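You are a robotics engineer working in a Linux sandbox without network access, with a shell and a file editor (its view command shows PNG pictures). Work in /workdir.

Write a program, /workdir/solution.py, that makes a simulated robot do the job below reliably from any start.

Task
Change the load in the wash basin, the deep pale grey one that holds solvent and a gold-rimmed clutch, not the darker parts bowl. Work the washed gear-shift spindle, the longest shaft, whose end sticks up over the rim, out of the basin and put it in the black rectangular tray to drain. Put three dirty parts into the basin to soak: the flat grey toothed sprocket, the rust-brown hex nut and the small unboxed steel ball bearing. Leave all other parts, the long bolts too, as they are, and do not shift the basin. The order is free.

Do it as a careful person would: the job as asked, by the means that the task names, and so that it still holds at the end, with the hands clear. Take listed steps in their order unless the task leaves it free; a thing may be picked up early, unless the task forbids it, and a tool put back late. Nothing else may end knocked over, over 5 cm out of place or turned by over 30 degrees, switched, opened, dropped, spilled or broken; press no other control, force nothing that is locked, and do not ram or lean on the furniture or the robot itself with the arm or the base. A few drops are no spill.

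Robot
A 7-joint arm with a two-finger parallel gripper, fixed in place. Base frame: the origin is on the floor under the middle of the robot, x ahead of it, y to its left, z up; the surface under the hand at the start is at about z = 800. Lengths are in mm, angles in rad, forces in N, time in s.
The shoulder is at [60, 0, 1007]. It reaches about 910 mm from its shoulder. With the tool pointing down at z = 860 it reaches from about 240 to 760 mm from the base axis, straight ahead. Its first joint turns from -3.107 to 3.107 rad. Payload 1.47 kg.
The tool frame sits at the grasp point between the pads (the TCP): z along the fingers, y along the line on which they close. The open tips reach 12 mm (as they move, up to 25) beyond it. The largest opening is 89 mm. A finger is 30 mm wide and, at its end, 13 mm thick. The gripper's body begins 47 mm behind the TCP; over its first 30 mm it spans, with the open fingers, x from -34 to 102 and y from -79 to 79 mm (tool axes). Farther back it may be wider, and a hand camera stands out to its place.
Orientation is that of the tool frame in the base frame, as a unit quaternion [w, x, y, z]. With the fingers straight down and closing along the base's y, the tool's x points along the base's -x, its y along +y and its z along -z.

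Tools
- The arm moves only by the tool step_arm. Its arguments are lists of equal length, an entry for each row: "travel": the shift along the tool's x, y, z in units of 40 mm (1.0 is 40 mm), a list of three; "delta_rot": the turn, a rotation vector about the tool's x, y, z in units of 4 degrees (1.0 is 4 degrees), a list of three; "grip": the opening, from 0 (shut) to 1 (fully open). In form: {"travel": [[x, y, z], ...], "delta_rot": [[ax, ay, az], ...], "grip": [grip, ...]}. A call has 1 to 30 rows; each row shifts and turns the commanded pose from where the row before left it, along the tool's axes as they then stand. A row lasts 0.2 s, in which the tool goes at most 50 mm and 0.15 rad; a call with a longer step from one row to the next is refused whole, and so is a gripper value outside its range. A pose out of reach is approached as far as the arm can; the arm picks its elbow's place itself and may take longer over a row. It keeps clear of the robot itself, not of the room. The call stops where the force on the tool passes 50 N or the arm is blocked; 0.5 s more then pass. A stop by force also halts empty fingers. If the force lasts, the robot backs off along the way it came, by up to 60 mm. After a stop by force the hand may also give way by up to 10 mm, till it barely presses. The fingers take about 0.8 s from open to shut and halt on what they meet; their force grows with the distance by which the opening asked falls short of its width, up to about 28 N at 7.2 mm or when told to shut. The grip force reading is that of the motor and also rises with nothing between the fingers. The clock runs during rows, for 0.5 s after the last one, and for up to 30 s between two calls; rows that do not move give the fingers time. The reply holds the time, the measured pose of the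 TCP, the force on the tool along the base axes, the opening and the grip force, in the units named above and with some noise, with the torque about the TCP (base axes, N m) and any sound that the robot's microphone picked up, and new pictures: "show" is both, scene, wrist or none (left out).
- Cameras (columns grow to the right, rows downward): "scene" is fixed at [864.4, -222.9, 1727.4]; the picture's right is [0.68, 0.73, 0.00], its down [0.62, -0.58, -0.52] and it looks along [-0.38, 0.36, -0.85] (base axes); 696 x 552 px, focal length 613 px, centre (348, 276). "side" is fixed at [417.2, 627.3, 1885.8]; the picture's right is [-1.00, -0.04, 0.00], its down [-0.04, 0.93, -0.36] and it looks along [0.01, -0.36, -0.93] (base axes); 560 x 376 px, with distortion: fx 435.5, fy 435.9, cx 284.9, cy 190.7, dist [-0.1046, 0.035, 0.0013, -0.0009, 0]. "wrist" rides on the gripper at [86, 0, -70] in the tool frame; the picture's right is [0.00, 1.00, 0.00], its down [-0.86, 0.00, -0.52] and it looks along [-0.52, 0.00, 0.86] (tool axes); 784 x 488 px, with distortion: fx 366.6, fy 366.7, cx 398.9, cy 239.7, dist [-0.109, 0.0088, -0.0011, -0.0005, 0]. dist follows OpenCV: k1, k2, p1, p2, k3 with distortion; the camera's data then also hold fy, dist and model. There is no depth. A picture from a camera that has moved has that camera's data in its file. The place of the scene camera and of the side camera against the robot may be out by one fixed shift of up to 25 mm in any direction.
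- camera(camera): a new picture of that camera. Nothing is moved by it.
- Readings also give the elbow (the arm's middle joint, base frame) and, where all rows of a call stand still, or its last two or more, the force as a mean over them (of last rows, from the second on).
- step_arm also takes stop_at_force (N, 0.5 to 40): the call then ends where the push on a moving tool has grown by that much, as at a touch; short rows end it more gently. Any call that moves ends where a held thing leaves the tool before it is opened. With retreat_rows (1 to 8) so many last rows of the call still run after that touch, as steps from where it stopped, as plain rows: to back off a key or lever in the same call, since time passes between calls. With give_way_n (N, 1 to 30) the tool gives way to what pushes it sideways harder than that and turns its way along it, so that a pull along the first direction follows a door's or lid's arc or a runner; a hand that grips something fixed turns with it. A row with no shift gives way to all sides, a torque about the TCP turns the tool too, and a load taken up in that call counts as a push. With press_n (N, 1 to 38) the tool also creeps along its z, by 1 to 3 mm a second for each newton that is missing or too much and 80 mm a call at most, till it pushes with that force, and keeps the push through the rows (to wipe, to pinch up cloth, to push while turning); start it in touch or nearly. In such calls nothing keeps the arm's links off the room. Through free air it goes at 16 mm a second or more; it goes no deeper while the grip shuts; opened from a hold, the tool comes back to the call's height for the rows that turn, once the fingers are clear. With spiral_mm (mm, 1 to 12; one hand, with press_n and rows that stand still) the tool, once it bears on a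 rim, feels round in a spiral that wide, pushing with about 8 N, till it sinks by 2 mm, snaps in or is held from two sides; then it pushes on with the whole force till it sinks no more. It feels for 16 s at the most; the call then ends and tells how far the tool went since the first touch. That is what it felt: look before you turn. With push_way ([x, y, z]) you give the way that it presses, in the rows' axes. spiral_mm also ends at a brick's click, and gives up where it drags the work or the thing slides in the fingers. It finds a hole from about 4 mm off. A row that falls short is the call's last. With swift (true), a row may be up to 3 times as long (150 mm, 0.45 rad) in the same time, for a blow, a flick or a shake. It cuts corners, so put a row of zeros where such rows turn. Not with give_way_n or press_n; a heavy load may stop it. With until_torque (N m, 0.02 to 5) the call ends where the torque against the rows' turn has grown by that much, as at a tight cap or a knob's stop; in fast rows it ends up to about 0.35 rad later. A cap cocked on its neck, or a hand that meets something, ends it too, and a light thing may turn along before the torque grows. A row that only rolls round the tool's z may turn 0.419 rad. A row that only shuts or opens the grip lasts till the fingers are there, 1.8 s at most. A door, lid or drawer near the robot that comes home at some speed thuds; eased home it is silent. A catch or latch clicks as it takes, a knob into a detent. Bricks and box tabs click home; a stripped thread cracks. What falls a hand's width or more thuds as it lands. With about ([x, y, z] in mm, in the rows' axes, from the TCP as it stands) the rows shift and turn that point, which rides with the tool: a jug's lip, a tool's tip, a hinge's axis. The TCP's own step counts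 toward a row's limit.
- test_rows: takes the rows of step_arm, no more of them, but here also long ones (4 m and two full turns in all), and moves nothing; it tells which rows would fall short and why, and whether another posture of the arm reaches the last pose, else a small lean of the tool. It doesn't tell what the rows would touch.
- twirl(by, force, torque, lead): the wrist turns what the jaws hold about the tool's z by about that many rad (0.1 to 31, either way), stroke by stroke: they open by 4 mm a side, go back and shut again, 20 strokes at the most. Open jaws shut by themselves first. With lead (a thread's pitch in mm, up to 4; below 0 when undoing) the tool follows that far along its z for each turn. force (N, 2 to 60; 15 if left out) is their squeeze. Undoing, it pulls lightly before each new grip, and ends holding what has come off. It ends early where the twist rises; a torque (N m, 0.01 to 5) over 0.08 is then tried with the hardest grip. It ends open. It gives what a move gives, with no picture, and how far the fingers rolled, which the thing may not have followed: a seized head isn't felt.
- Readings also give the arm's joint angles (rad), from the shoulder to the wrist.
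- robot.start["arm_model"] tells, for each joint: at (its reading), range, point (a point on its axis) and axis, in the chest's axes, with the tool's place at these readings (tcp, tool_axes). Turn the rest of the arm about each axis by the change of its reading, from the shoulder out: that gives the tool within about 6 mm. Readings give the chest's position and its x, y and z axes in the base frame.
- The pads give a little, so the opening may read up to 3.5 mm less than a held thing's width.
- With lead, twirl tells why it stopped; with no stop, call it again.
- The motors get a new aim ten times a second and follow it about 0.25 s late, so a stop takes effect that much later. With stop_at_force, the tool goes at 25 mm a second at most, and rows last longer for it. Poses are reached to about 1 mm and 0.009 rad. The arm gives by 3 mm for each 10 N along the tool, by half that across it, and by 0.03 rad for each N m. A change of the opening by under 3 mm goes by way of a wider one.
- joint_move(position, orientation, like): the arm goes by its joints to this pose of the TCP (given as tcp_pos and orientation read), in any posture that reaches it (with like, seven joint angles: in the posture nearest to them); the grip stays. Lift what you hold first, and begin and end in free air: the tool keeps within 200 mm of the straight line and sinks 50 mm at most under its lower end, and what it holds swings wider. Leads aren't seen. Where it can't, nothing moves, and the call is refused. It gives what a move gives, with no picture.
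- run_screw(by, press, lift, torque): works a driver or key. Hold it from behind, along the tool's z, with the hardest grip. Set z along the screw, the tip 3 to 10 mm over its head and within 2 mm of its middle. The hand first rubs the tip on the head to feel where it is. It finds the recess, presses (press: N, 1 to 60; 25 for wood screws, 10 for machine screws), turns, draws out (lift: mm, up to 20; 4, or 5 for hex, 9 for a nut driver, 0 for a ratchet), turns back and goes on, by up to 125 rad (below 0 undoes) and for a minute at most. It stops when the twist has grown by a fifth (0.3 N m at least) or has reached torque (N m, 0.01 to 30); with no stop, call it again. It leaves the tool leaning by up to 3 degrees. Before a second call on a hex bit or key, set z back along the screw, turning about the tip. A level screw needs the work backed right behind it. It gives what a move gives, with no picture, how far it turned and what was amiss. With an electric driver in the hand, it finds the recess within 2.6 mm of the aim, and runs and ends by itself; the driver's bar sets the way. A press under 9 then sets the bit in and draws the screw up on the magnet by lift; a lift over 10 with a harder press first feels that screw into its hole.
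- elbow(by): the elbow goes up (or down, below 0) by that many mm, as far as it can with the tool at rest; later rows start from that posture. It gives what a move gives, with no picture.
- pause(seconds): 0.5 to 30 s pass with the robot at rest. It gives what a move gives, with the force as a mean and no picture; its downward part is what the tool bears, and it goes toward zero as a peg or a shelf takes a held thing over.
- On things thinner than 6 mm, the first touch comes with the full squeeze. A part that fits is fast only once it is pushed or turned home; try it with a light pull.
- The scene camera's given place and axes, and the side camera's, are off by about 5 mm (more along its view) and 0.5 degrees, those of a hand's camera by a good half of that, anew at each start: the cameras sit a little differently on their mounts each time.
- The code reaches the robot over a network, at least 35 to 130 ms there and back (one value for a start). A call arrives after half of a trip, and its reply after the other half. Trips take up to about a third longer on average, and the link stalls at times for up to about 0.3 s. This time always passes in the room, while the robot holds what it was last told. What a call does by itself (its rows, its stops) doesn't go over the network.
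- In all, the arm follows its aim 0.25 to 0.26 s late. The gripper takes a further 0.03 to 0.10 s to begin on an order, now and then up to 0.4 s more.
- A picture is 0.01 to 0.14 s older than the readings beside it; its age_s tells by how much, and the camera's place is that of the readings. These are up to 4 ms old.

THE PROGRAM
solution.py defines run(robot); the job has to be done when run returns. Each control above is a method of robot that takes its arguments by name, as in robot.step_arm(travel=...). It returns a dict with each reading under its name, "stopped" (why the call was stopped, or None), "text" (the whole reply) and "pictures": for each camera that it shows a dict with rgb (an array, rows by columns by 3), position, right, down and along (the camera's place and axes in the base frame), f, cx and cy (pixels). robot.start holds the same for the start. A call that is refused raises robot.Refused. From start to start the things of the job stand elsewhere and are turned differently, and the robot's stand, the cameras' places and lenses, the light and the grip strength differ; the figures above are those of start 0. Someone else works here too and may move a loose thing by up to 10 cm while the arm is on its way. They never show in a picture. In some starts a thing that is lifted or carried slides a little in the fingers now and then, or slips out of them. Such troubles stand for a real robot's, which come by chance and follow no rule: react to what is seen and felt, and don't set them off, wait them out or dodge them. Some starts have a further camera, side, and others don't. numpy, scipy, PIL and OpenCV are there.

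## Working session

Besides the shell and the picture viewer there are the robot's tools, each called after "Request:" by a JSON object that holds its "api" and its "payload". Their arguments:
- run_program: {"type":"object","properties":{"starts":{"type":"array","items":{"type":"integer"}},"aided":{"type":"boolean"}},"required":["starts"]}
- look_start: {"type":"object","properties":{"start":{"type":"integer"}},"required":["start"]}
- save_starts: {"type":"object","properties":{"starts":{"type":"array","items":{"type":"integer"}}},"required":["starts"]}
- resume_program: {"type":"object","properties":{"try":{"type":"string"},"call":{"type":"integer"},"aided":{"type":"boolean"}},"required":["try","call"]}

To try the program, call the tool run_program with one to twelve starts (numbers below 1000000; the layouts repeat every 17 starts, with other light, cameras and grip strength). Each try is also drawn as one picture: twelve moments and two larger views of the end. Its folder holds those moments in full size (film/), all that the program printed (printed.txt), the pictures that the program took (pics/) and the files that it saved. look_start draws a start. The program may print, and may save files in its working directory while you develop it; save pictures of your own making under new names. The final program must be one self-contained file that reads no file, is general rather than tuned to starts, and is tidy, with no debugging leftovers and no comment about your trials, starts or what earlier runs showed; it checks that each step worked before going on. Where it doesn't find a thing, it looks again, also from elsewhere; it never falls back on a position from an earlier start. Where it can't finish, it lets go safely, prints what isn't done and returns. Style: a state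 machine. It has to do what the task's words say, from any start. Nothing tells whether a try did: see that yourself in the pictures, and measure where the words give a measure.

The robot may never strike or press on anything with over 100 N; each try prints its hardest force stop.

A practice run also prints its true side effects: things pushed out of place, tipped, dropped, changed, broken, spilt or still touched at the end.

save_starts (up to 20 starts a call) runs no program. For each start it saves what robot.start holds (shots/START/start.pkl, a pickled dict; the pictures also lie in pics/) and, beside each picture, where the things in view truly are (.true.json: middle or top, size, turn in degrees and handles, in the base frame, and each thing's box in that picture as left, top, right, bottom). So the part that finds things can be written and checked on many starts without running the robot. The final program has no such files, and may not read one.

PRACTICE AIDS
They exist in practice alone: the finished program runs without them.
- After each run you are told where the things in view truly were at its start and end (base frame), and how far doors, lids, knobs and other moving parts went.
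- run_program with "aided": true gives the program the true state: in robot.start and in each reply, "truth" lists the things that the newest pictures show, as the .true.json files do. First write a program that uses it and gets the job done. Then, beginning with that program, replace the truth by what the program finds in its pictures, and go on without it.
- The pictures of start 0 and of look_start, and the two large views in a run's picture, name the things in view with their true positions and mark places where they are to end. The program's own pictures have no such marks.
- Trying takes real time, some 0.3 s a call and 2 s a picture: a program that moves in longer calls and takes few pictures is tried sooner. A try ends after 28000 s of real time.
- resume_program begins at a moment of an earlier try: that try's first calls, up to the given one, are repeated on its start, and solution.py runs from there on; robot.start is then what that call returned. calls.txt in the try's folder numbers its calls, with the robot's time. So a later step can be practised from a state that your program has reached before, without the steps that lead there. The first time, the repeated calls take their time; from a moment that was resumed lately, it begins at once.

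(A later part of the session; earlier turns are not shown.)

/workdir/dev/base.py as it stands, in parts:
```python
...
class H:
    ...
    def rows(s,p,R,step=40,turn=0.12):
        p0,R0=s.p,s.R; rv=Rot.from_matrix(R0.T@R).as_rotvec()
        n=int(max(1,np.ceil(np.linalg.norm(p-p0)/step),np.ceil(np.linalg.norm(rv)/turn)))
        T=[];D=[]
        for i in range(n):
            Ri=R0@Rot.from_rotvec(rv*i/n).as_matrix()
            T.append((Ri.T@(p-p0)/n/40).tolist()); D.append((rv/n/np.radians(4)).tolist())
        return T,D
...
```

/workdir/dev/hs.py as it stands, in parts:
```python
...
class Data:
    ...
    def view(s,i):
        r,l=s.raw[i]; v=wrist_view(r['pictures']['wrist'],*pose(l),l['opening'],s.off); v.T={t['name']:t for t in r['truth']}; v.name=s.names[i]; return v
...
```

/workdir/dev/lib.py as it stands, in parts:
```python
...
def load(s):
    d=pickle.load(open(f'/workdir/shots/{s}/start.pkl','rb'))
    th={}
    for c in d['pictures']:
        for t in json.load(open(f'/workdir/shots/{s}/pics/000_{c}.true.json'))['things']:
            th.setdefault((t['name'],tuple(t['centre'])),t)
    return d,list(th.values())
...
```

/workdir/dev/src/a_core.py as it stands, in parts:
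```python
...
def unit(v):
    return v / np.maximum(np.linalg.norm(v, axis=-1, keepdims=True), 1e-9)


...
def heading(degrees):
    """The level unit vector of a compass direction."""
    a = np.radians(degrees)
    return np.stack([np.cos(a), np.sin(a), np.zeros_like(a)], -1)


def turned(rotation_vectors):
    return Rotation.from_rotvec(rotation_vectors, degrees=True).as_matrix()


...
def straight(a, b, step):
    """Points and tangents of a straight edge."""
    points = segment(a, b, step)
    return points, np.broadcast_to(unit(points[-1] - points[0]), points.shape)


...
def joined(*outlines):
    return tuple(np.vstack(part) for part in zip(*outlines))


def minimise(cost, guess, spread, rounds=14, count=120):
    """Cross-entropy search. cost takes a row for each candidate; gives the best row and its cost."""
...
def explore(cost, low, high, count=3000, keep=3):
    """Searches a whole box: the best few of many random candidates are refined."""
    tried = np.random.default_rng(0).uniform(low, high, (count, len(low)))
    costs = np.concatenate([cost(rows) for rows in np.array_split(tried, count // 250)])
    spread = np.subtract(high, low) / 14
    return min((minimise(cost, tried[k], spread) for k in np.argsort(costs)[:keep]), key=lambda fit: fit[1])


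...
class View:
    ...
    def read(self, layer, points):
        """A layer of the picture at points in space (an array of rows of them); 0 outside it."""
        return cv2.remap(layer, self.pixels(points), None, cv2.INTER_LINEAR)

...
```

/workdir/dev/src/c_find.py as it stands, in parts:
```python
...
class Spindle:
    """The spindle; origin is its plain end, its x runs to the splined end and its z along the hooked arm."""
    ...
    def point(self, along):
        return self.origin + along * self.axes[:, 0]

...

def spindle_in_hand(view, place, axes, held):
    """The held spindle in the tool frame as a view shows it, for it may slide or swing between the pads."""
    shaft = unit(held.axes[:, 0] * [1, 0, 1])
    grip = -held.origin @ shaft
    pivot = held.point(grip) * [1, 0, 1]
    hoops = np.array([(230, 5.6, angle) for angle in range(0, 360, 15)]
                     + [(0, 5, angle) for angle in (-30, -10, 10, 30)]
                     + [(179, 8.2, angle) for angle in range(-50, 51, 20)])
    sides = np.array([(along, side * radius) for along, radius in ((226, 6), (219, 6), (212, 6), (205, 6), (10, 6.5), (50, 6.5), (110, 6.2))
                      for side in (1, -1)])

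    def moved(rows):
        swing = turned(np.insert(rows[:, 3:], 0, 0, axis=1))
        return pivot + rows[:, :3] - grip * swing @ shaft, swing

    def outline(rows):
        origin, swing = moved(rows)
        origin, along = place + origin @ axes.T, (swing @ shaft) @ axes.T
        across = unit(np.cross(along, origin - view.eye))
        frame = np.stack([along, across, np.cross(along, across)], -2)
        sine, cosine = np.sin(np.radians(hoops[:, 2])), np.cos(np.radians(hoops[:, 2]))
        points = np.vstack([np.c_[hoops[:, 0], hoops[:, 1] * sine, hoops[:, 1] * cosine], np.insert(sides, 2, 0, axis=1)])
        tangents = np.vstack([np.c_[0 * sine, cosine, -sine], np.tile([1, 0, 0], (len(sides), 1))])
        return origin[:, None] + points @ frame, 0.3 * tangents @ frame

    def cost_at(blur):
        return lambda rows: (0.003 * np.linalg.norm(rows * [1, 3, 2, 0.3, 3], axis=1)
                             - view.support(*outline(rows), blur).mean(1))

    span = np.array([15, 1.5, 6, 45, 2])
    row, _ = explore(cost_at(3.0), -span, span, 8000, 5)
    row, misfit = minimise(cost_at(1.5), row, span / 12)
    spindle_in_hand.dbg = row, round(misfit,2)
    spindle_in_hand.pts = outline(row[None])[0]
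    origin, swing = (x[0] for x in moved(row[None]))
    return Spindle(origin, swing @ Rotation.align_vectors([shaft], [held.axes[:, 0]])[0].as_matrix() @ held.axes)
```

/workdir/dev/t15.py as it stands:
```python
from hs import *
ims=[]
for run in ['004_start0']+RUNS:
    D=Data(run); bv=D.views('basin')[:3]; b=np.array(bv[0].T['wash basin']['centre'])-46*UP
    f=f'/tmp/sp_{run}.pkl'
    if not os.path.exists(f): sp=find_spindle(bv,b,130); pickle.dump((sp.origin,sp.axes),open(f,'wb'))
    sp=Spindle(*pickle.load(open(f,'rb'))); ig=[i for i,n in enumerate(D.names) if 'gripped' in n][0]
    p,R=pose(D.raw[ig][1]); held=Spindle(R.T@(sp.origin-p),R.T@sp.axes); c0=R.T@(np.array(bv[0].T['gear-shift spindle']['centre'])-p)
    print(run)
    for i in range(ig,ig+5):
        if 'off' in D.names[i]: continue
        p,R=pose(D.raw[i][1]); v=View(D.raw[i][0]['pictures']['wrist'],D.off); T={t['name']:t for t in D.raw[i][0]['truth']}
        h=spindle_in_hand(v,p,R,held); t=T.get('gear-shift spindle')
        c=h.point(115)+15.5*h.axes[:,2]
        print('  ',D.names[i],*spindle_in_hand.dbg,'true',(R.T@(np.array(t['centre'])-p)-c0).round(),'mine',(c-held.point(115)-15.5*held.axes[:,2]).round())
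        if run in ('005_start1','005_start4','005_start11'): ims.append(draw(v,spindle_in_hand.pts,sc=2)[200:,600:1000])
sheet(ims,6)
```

View /workdir/dev/a.png

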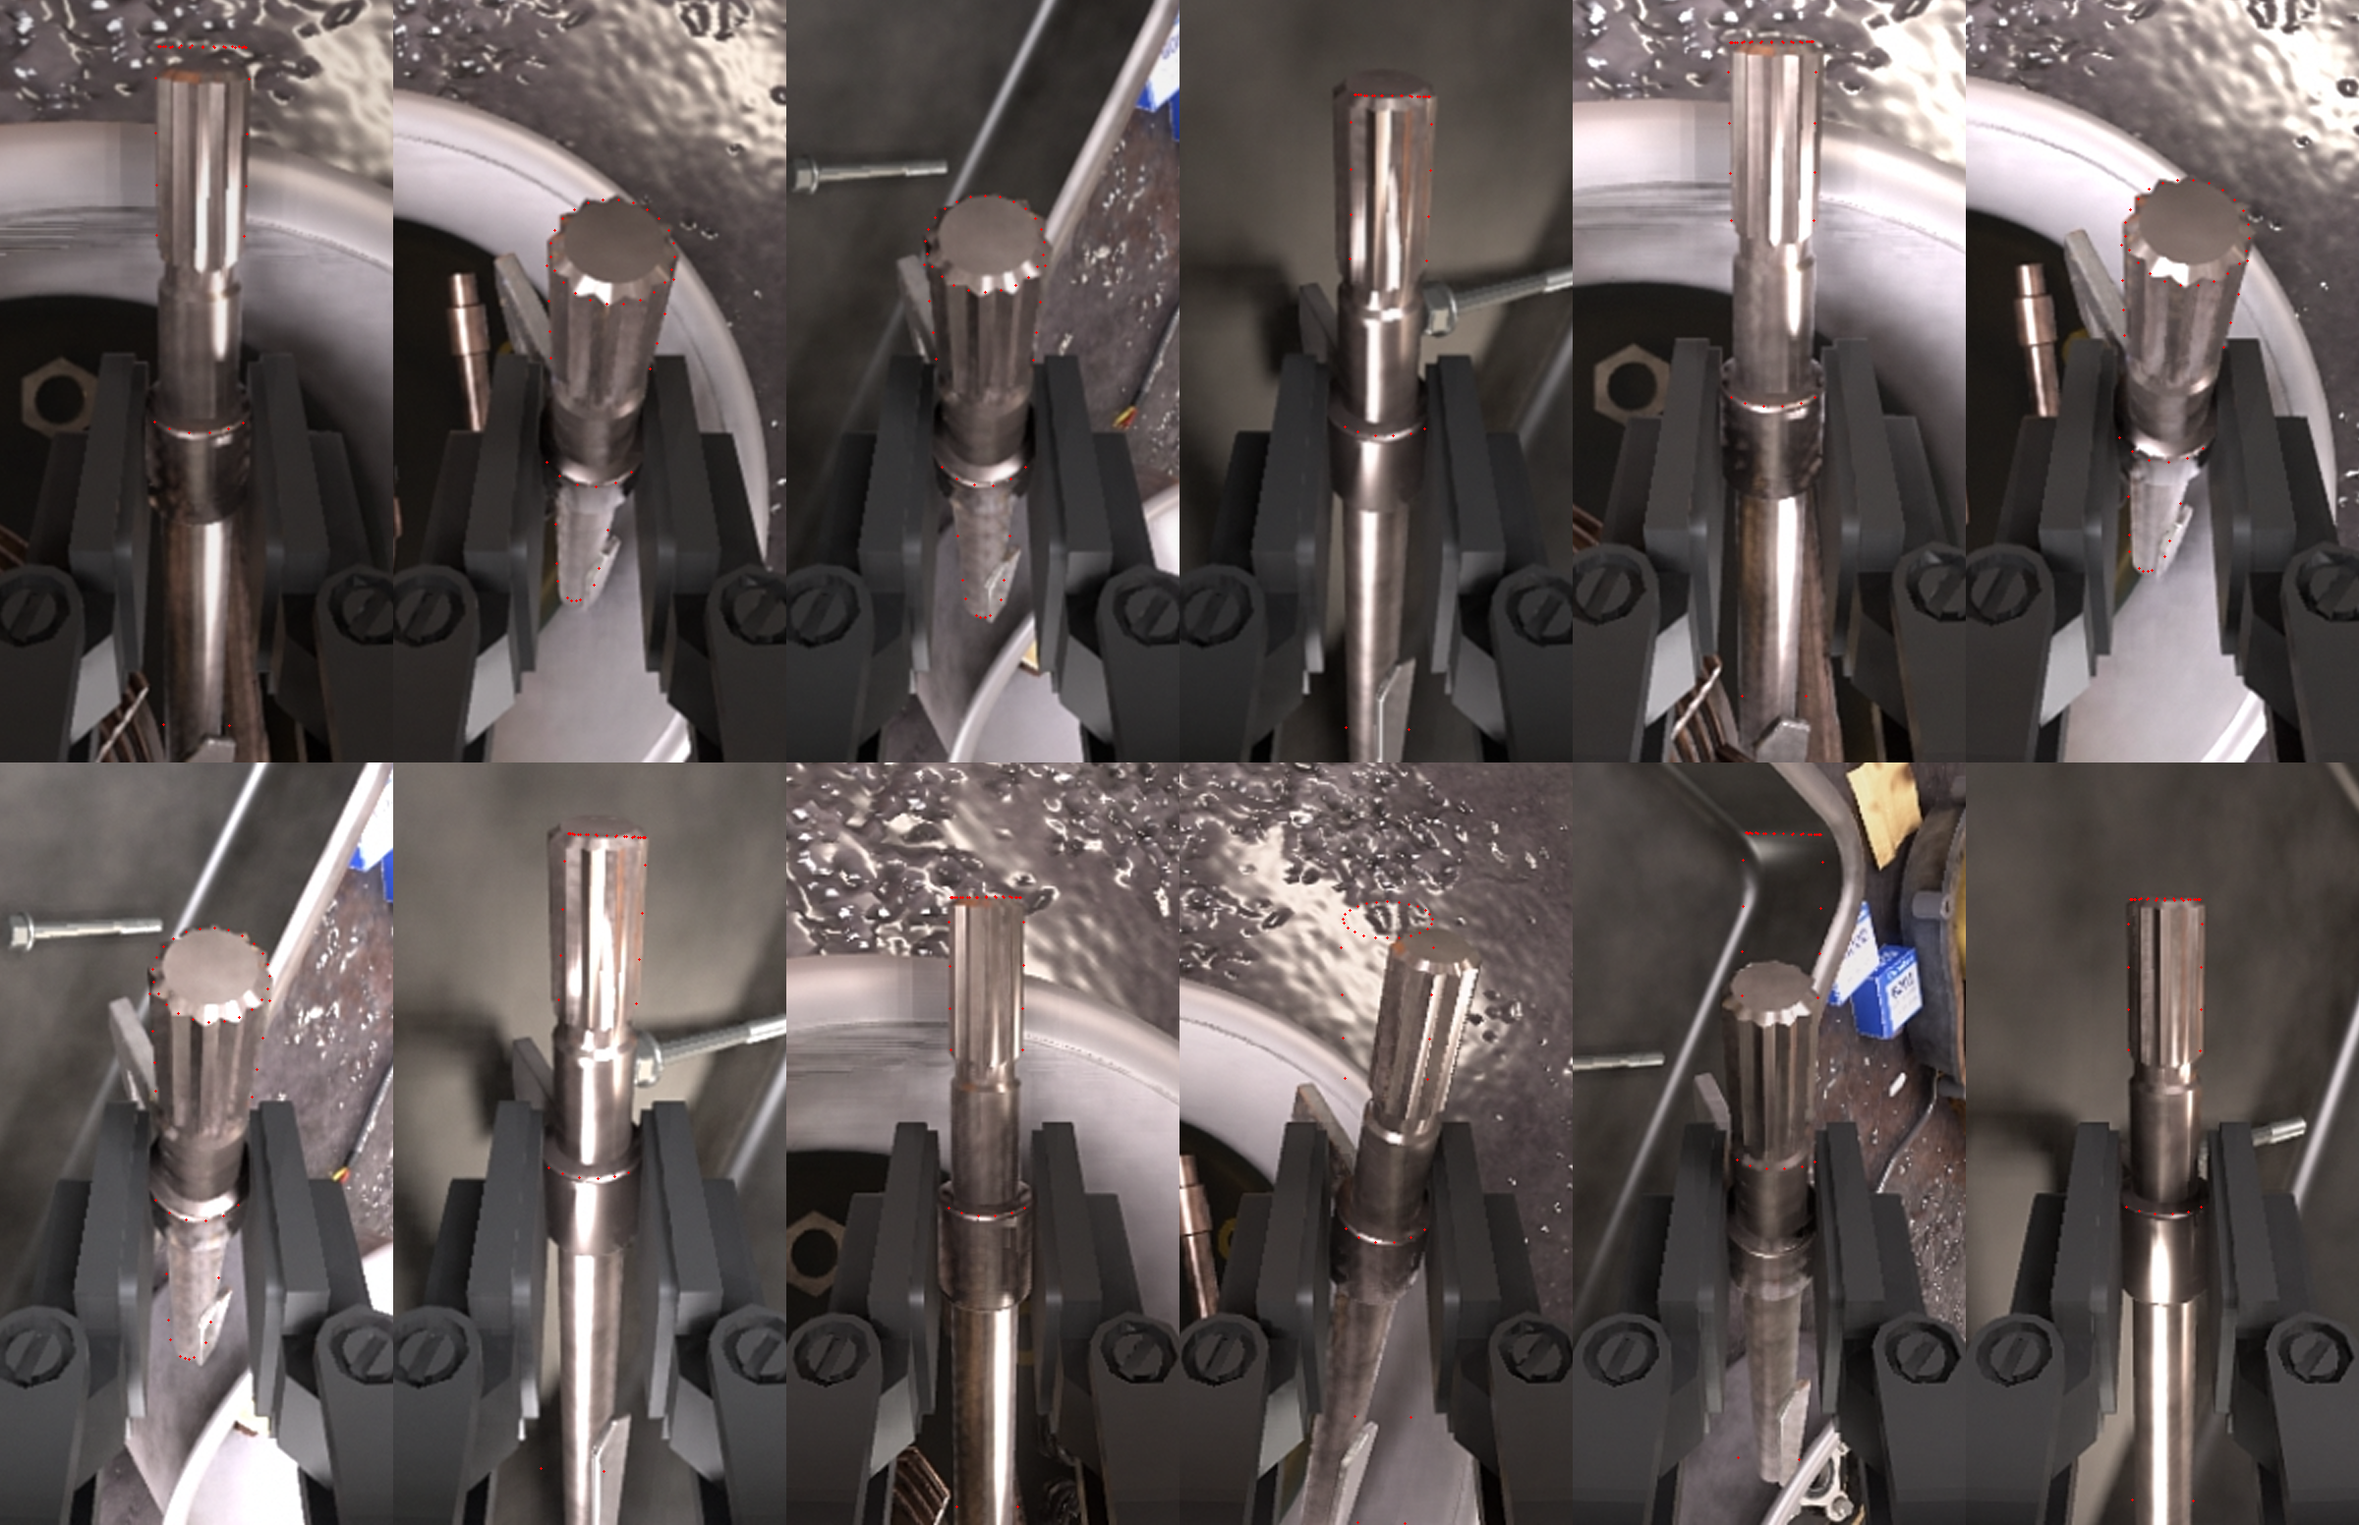

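```bash
cd /workdir/dev; python - <<'E'
s=open('src/c_find.py').read()
i=s.index("def spindle_in_hand")
s=s[:i]+'''def spindle_in_hand(view, place, axes, held):
    """The held spindle in the tool frame as a view shows it, for it may slide or swing between the pads."""
    def hoop(along, radius, angles):
        return heading(angles)[:, ::-1] * radius + [along, 0, 0], heading(angles + 90)[:, ::-1]

    def sides(first, last, radius, step):
        return joined(*[straight((first, side * radius, 0), (last, side * radius, 0), step) for side in (1, -1)])

    end_face = hoop(229.5, 5.4, np.arange(0, 360, 20))
    points, tangents = joined(end_face, hoop(179, 8.2, np.arange(-50, 51, 20)), hoop(0, 5, np.arange(-30, 31, 20)),
                              sides(204, 227, 6, 7), sides(183, 197, 6, 14), sides(20, 140, 6.3, 50))
    shaft = unit(held.axes[:, 0] * [1, 0, 1])
    grip = -held.origin @ shaft

    def moved(rows):
        along = turned(np.insert(rows[:, 3:], 0, 0, axis=1)) @ shaft
        return held.point(grip) * [1, 0, 1] + rows[:, :3] - grip * along, along

    def cost_at(blur):
        def cost(rows):
            origin, along = moved(rows)
            origin, along = place + origin @ axes.T, along @ axes.T
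            sight = unit(view.eye - origin - Spindle.LENGTH * along)
            across = unit(np.cross(sight, along))
            frame = np.stack([along, across, np.cross(along, across)], -2)
            support = view.support(origin[:, None] + points @ frame, 0.3 * tangents @ frame, blur)
            support[:, :len(end_face[0])] *= np.clip(3 * dot(sight, along), 0.35, 1)[:, None]
            return 0.003 * np.linalg.norm(rows * [1, 3, 2, 0.3, 3], axis=1) - support.mean(1)
        return cost

    span = np.array([15, 1.5, 6, 45, 2])
    row, _ = min(minimise(cost_at(2.5), 0 * span, span / 8), explore(cost_at(2.5), -span, span, 8000, 5),
                 key=lambda fit: fit[1])
    spindle_in_hand.dbg = row, round(_,2)
    origin, along = (x[0] for x in moved(row[None]))
    return Spindle(origin, Rotation.align_vectors([along], [held.axes[:, 0]])[0].as_matrix() @ held.axes)
'''
open('src/c_find.py','w').write(s)
E
sed -i "s/spindle_in_hand.pts/placed(h.bones(),p,R)/" t15.py; python t15.py
```

```text
004_start0
   10gripped [ 3.97 -1.36  0.42  9.79  0.1 ] -0.34 true [1. 1. 1.] mine [ 6.  2. 10.]
   12up [-3.1  -1.24  1.81  3.07  0.42] -0.38 true [ 3. -3. 11.] mine [-2.  1.  5.]
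   13up2 [-3.17 -0.71  2.53  6.84  0.15] -0.48 true [ 4. -3. 13.] mine [-2.  2.  9.]
   15over [-0.89 -1.01  2.87  9.41 -0.97] -0.37 true [ 4. -2. 13.] mine [ 1.  3. 12.]
005_start1
   10gripped [ 2.75 -0.43  0.44 10.97 -0.05] -0.34 true [0. 0. 0.] mine [ 6.  0. 10.]
   12up [-1.39 -0.7   0.55 33.32  1.87] -0.38 true [13. -9. 28.] mine [13. -2. 28.]
   13over [-3.16 -1.87  1.74 31.37 -0.01] -0.34 true [12. -6. 28.] mine [10. -1. 28.]
   14touch [-3.03 -1.98  1.65  4.79  0.26] -0.33 true [ 2. -7. 11.] mine [-2. -2.  6.]
005_start3
   10gripped [-2.77  0.   -0.64 -7.74  0.12] -0.37 true [1. 1. 1.] mine [-4.  1. -8.]
   12up [-3.01 -1.25  1.79 32.12  2.77] -0.37 true [ 13. -10.  28.] mine [10. -2. 28.]
   13over [-2.14 -1.67  2.68 34.39  0.33] -0.39 true [13. -6. 30.] mine [13. -1. 30.]
   14touch [-2.54 -1.34  5.36 12.22 -0.01] -0.34 true [ 0. -6.  9.] mine [ 1.  0. 16.]
005_start4
   10gripped [-1.05  0.48  2.05  2.22  0.09] -0.37 true [1. 1. 1.] mine [-1.  2.  4.]
   12up [ 0.13 -0.34  2.69 35.58  1.97] -0.4 true [16. -9. 30.] mine [16. -0. 31.]
   13over [-1.02  0.65  4.5  32.65  0.97] -0.39 true [12. -8. 30.] mine [13.  1. 31.]
   14touch [ -4.17  -0.21   0.75 -11.21   2.63] -0.31 true [ 2. -7. 11.] mine [ -5.  -1. -10.]
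005_start9
   10gripped [ -2.67  -1.62   0.63 -12.64   1.93] -0.33 true [0. 0. 0.] mine [ -4.  -3. -11.]
   12up [-0.5  -0.37  4.72 34.38  2.12] -0.42 true [ 15. -10.  30.] mine [15. -2. 32.]
   13over [-5.74 -0.26  8.78 41.81 -0.59] -0.45 true [18. -8. 38.] mine [15.  0. 41.]
   14touch [-12.54  -0.43  -1.    45.    -0.74] -0.31 true [ 0. -8. 13.] mine [10.  0. 32.]
005_start11
   10gripped [-0.22 -0.21  0.72  1.24  0.06] -0.36 true [ 0. -1.  1.] mine [-0.  1.  2.]
   12up [ 4.89  1.46  0.35 37.35 -0.79] -0.24 true [  5. -12.  24.] mine [15.  3. 36.]
   13over [-0.3   0.8   1.11 32.84 -0.79] -0.35 true [ 7. -4. 32.] mine [ 8.  2. 33.]
   14touch [-0.61  0.57  1.78  0.97  0.19] -0.29 true [ 0. -5.  5.] mine [-1.  1.  3.]
005_start12
   10gripped [ 1.32 -0.66 -0.31  1.36  0.32] -0.39 true [0. 0. 0.] mine [ 2. -0.  1.]
   12up [ 0.79 -0.93  1.34 32.63  1.63] -0.39 true [13. -9. 28.] mine [14. -2. 28.]
   13over [ 1.69 -0.44  2.86 23.23 -0.45] -0.4 true [ 9. -7. 23.] mine [10.  0. 23.]
   14touch [ 2.88  0.43  4.85 12.14 -0.93] -0.4 true [ 3. -6.  9.] mine [ 6.  2. 16.]
005_start13
   10gripped [-1.74  1.22  2.26  2.89 -0.91] -0.36 true [1. 1. 1.] mine [-1.  3.  5.]
   12up [-2.35  0.96  4.05 34.28  1.95] -0.33 true [14. -9. 29.] mine [13.  0. 32.]
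   13over [-4.44 -0.34  3.76 35.51  0.41] -0.42 true [13. -8. 32.] mine [11.  0. 32.]
   14touch [-4.69 -0.29  2.48  2.78  0.21] -0.31 true [ 1. -6. 11.] mine [-4.  0.  5.]
005_start15
   10gripped [ 1.68 -0.4   1.26  9.91 -0.03] -0.35 true [1. 1. 1.] mine [ 4.  1. 10.]
   12up [-1.54 -1.    5.05 30.01  2.69] -0.37 true [12. -9. 27.] mine [11. -2. 29.]
   13over [-0.81 -1.96  4.21 33.4   0.6 ] -0.39 true [13. -7. 31.] mine [14. -1. 31.]
   14touch [-1.58 -1.53  2.91  3.57 -0.1 ] -0.32 true [ 2. -7. 11.] mine [-1. -0.  6.]
```

```bash
cd /workdir/dev; mkdir -p old; cp src/c_find.py old/c_find_inhand.py; python - <<'E'
s=open('src/c_find.py').read()
s=s[:s.index("\n\ndef spindle_in_hand")]
open('src/c_find.py','w').write(s)
E
cat t8.py; python - <<'E'
import json,glob
hi={}
for f in glob.glob('/workdir/shots/*/pics/*.true.json'):
    for t in json.load(open(f))['things']:
        if 'foot_top_z' in t: hi.setdefault(t['name'],[]).append(t['foot_top_z'][1])
print({k:max(v) for k,v in hi.items()})
import pickle,numpy as np
for s in range(17):
    d=pickle.load(open(f'/workdir/shots/{s}/start.pkl','rb'))
    T={t['name']:t['centre'] for f in glob.glob(f'/workdir/shots/{s}/pics/*.true.json') for t in json.load(open(f))['things']}
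    print(s,d['tcp_pos'],d['chest position'],d['joint angles'],[T.get(k,[0,0])[:2] for k in ('wash basin','drain tray','worn ball bearing')])
print(d['arm_model'])
E
```

```text
from hs import *
N=dict(zip(('front sprocket','rusty nut','worn ball bearing'),PARTS))
for run in RUNS:
    D=Data(run); sv=[D.view(i) for i in range(4)]; T={}; t0=time.time()
    for v in sv+D.views('tray')[:1]+D.views('above')[::-1]:
        for k,t in v.T.items(): T.setdefault(k,t)
    for name,part in N.items():
        c=np.array(T[name]['centre']); S=[]
        for v in sv:
            S+=[(s,p) for s,p in sightings(part,v,np.r_[v.eye[:2],813],420,1.0)]
        good=[round(float(s),2) for s,p in S if np.hypot(*(p-c)[:2])<12]; bad=max(((s,p) for s,p in S if np.hypot(*(p-c)[:2])>12),key=lambda a:a[0])
        A=D.views('above'); o=[]
        for a,b in zip(A[::2],A[1::2]):
            if name in a.T:
                c=np.array(a.T[name]['centre'])+part.thickness/2*UP
                if np.hypot(*(c-(a.eye+b.eye)/2+[70,0,0])[:2])<10 and c[2]>800:
                    s,p=locate_part(part,[a,b],np.r_[c[:2]+5,815],40); o.append((round(float(s),2),(p-c).round(1).tolist()))
        print(run,name[-6:],good,'bad',round(bad[0],2),bad[1][:2],o)
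    print(time.time()-t0)
{'gear-shift spindle': 919.0, 'drain tray': 866.0, 'front sprocket': 818.0, 'wash basin': 892.0, 'rusty nut': 821.0, 'worn ball bearing': 809.0, 'sprocket cover': 850.0, 'long flange bolt': 829.0, 'clutch bolt': 886.0, 'clutch pack spring': 864.0, 'clutch lifter plate': 883.0, 'rubber mallet': 858.0, 'vernier caliper': 806.0, 'flat screwdriver': 831.0, 'clutch cover': 884.0, 'kick-start lever': 831.0, 'oil-filter rotor cover': 885.0, 'oil pump': 840.0}
0 [369.4, 129.4, 1108.7] [-0.1, 0.0, 1007.0] [1.267, -0.616, -0.595, 2.068, -0.33, 1.602, -2.391] [[804.0, 206.0], [492.0, 350.0], [252.0, 98.0]]
1 [407.5, -155.5, 1150.1] [0.1, -0.0, 1007.0] [-0.52, -0.291, 0.079, 1.812, 0.023, 1.62, 2.698] [[804.0, 155.0], [492.0, 300.0], [316.0, 21.0]]
2 [187.6, 396.8, 1117.8] [0.1, -0.1, 1007.0] [1.253, -0.194, 0.005, 1.817, 0.002, 1.52, -1.883] [[804.0, 155.0], [492.0, 300.0], [215.0, 104.0]]
3 [302.9, 104.1, 1191.4] [0.1, -0.1, 1006.8] [1.098, -0.684, -0.363, 1.915, -0.237, 1.871, -2.402] [[804.0, 206.0], [492.0, 350.0], [221.0, 54.0]]
4 [217.1, 319.6, 1191.4] [0.0, 0.1, 1007.0] [1.098, -0.323, 0.012, 1.716, 0.003, 1.749, -2.032] [[804.0, 255.0], [492.0, 400.0], [319.0, 193.0]]
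5 [379.2, 210.3, 1190.6] [-0.1, 0.0, 1007.0] [0.946, -0.253, -0.29, 1.644, -0.073, 1.74, -2.489] [[804.0, 156.0], [492.0, 300.0], [309.0, 49.0]]
6 [181.7, 347.0, 1205.6] [-0.1, 0.1, 1006.8] [1.208, -0.267, 0.019, 1.621, 0.005, 1.785, -1.915] [[804.0, 206.0], [492.0, 350.0], [222.0, 114.0]]
7 [467.3, -82.7, 1154.0] [-0.2, 0.1, 1006.9] [-0.822, -0.202, 0.532, 1.686, 0.103, 1.632, 2.848] [[804.0, 205.0], [492.0, 350.0], [241.0, 122.0]]
8 [472.9, 247.9, 1162.8] [-0.1, -0.1, 1006.8] [0.288, 0.075, 0.269, 1.389, -0.021, 1.679, -2.587] [[804.0, 256.0], [492.0, 400.0], [316.0, 59.0]]
9 [364.2, 109.7, 1212.2] [0.0, -0.1, 1006.9] [1.47, -0.593, -0.651, 1.689, -0.368, 1.922, -2.367] [[804.0, 256.0], [492.0, 400.0], [222.0, 79.0]]
10 [360.3, -92.7, 1165.5] [-0.0, -0.0, 1006.9] [-0.468, -0.492, 0.112, 1.927, 0.052, 1.705, 2.779] [[804.0, 205.0], [492.0, 350.0], [292.0, 154.0]]
11 [369.6, 129.1, 1106.4] [-0.2, 0.1, 1007.0] [1.267, -0.618, -0.597, 2.075, -0.333, 1.597, -2.389] [[854.0, 206.0], [542.0, 350.0], [355.0, 5.0]]
12 [377.4, -104.5, 1199.7] [-0.2, -0.1, 1007.0] [-0.675, -0.398, 0.246, 1.738, 0.096, 1.791, 2.714] [[804.0, 205.0], [514.0, 515.0], [285.0, -45.0]]
13 [392.9, 43.6, 1158.1] [0.0, -0.1, 1006.9] [1.145, -0.609, -0.642, 1.887, -0.356, 1.752, -2.615] [[804.0, 156.0], [492.0, 300.0], [237.0, 86.0]]
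14 [344.2, 345.2, 1133.0] [0.0, -0.0, 1007.0] [0.855, -0.082, 0.024, 1.656, 0.002, 1.567, -2.262] [[804.0, 156.0], [492.0, 300.0], [234.0, 74.0]]
15 [266.8, 301.3, 1201.0] [-0.0, -0.0, 1006.9] [0.958, -0.279, 0.009, 1.648, 0.002, 1.773, -2.175] [[804.0, 205.0], [492.0, 350.0], [248.0, 118.0]]
16 [207.2, 340.4, 1203.2] [-0.1, -0.0, 1006.8] [1.119, -0.26, 0.033, 1.621, 0.009, 1.778, -1.99] [[804.0, 206.0], [492.0, 350.0], [235.0, 76.0]]
{'at': [1.11858, -0.25918, 0.03386, 1.62211, 0.00873, 1.77867, -1.9888], 'range': [[-3.05433, 3.05433], [-2.02458, 2.05949], [-3.05433, 3.05433], [-0.05236, 3.15905], [-3.05433, 3.05433], [-1.65806, 3.10669], [-3.05433, 3.05433]], 'point': [[60.0, 0.0, 0.0], [60.0, 0.0, 0.0], [27.2, -67.6, 283.2], [47.7, -21.2, 296.7], [176.6, 270.8, 443.2], [176.6, 270.8, 443.2], [207.4, 340.3, 346.2]], 'axis': [[0.0, 0.0, 1.0], [-0.8995, 0.4369, 0.0], [-0.112, -0.2306, 0.9666], [-0.9133, 0.4072, -0.0087], [0.3969, 0.8944, 0.2064], [-0.914, 0.4056, -0.0002], [0.0001, -0.0001, -1.0]], 'slides': [False, False, False, False, False, False, False], 'tcp': [207.4, 340.3, 196.4], 'tool_axes': [[-1.0, -0.0004, -0.0001], [-0.0004, 1.0, -0.0001], [0.0001, -0.0001, -1.0]]}
```

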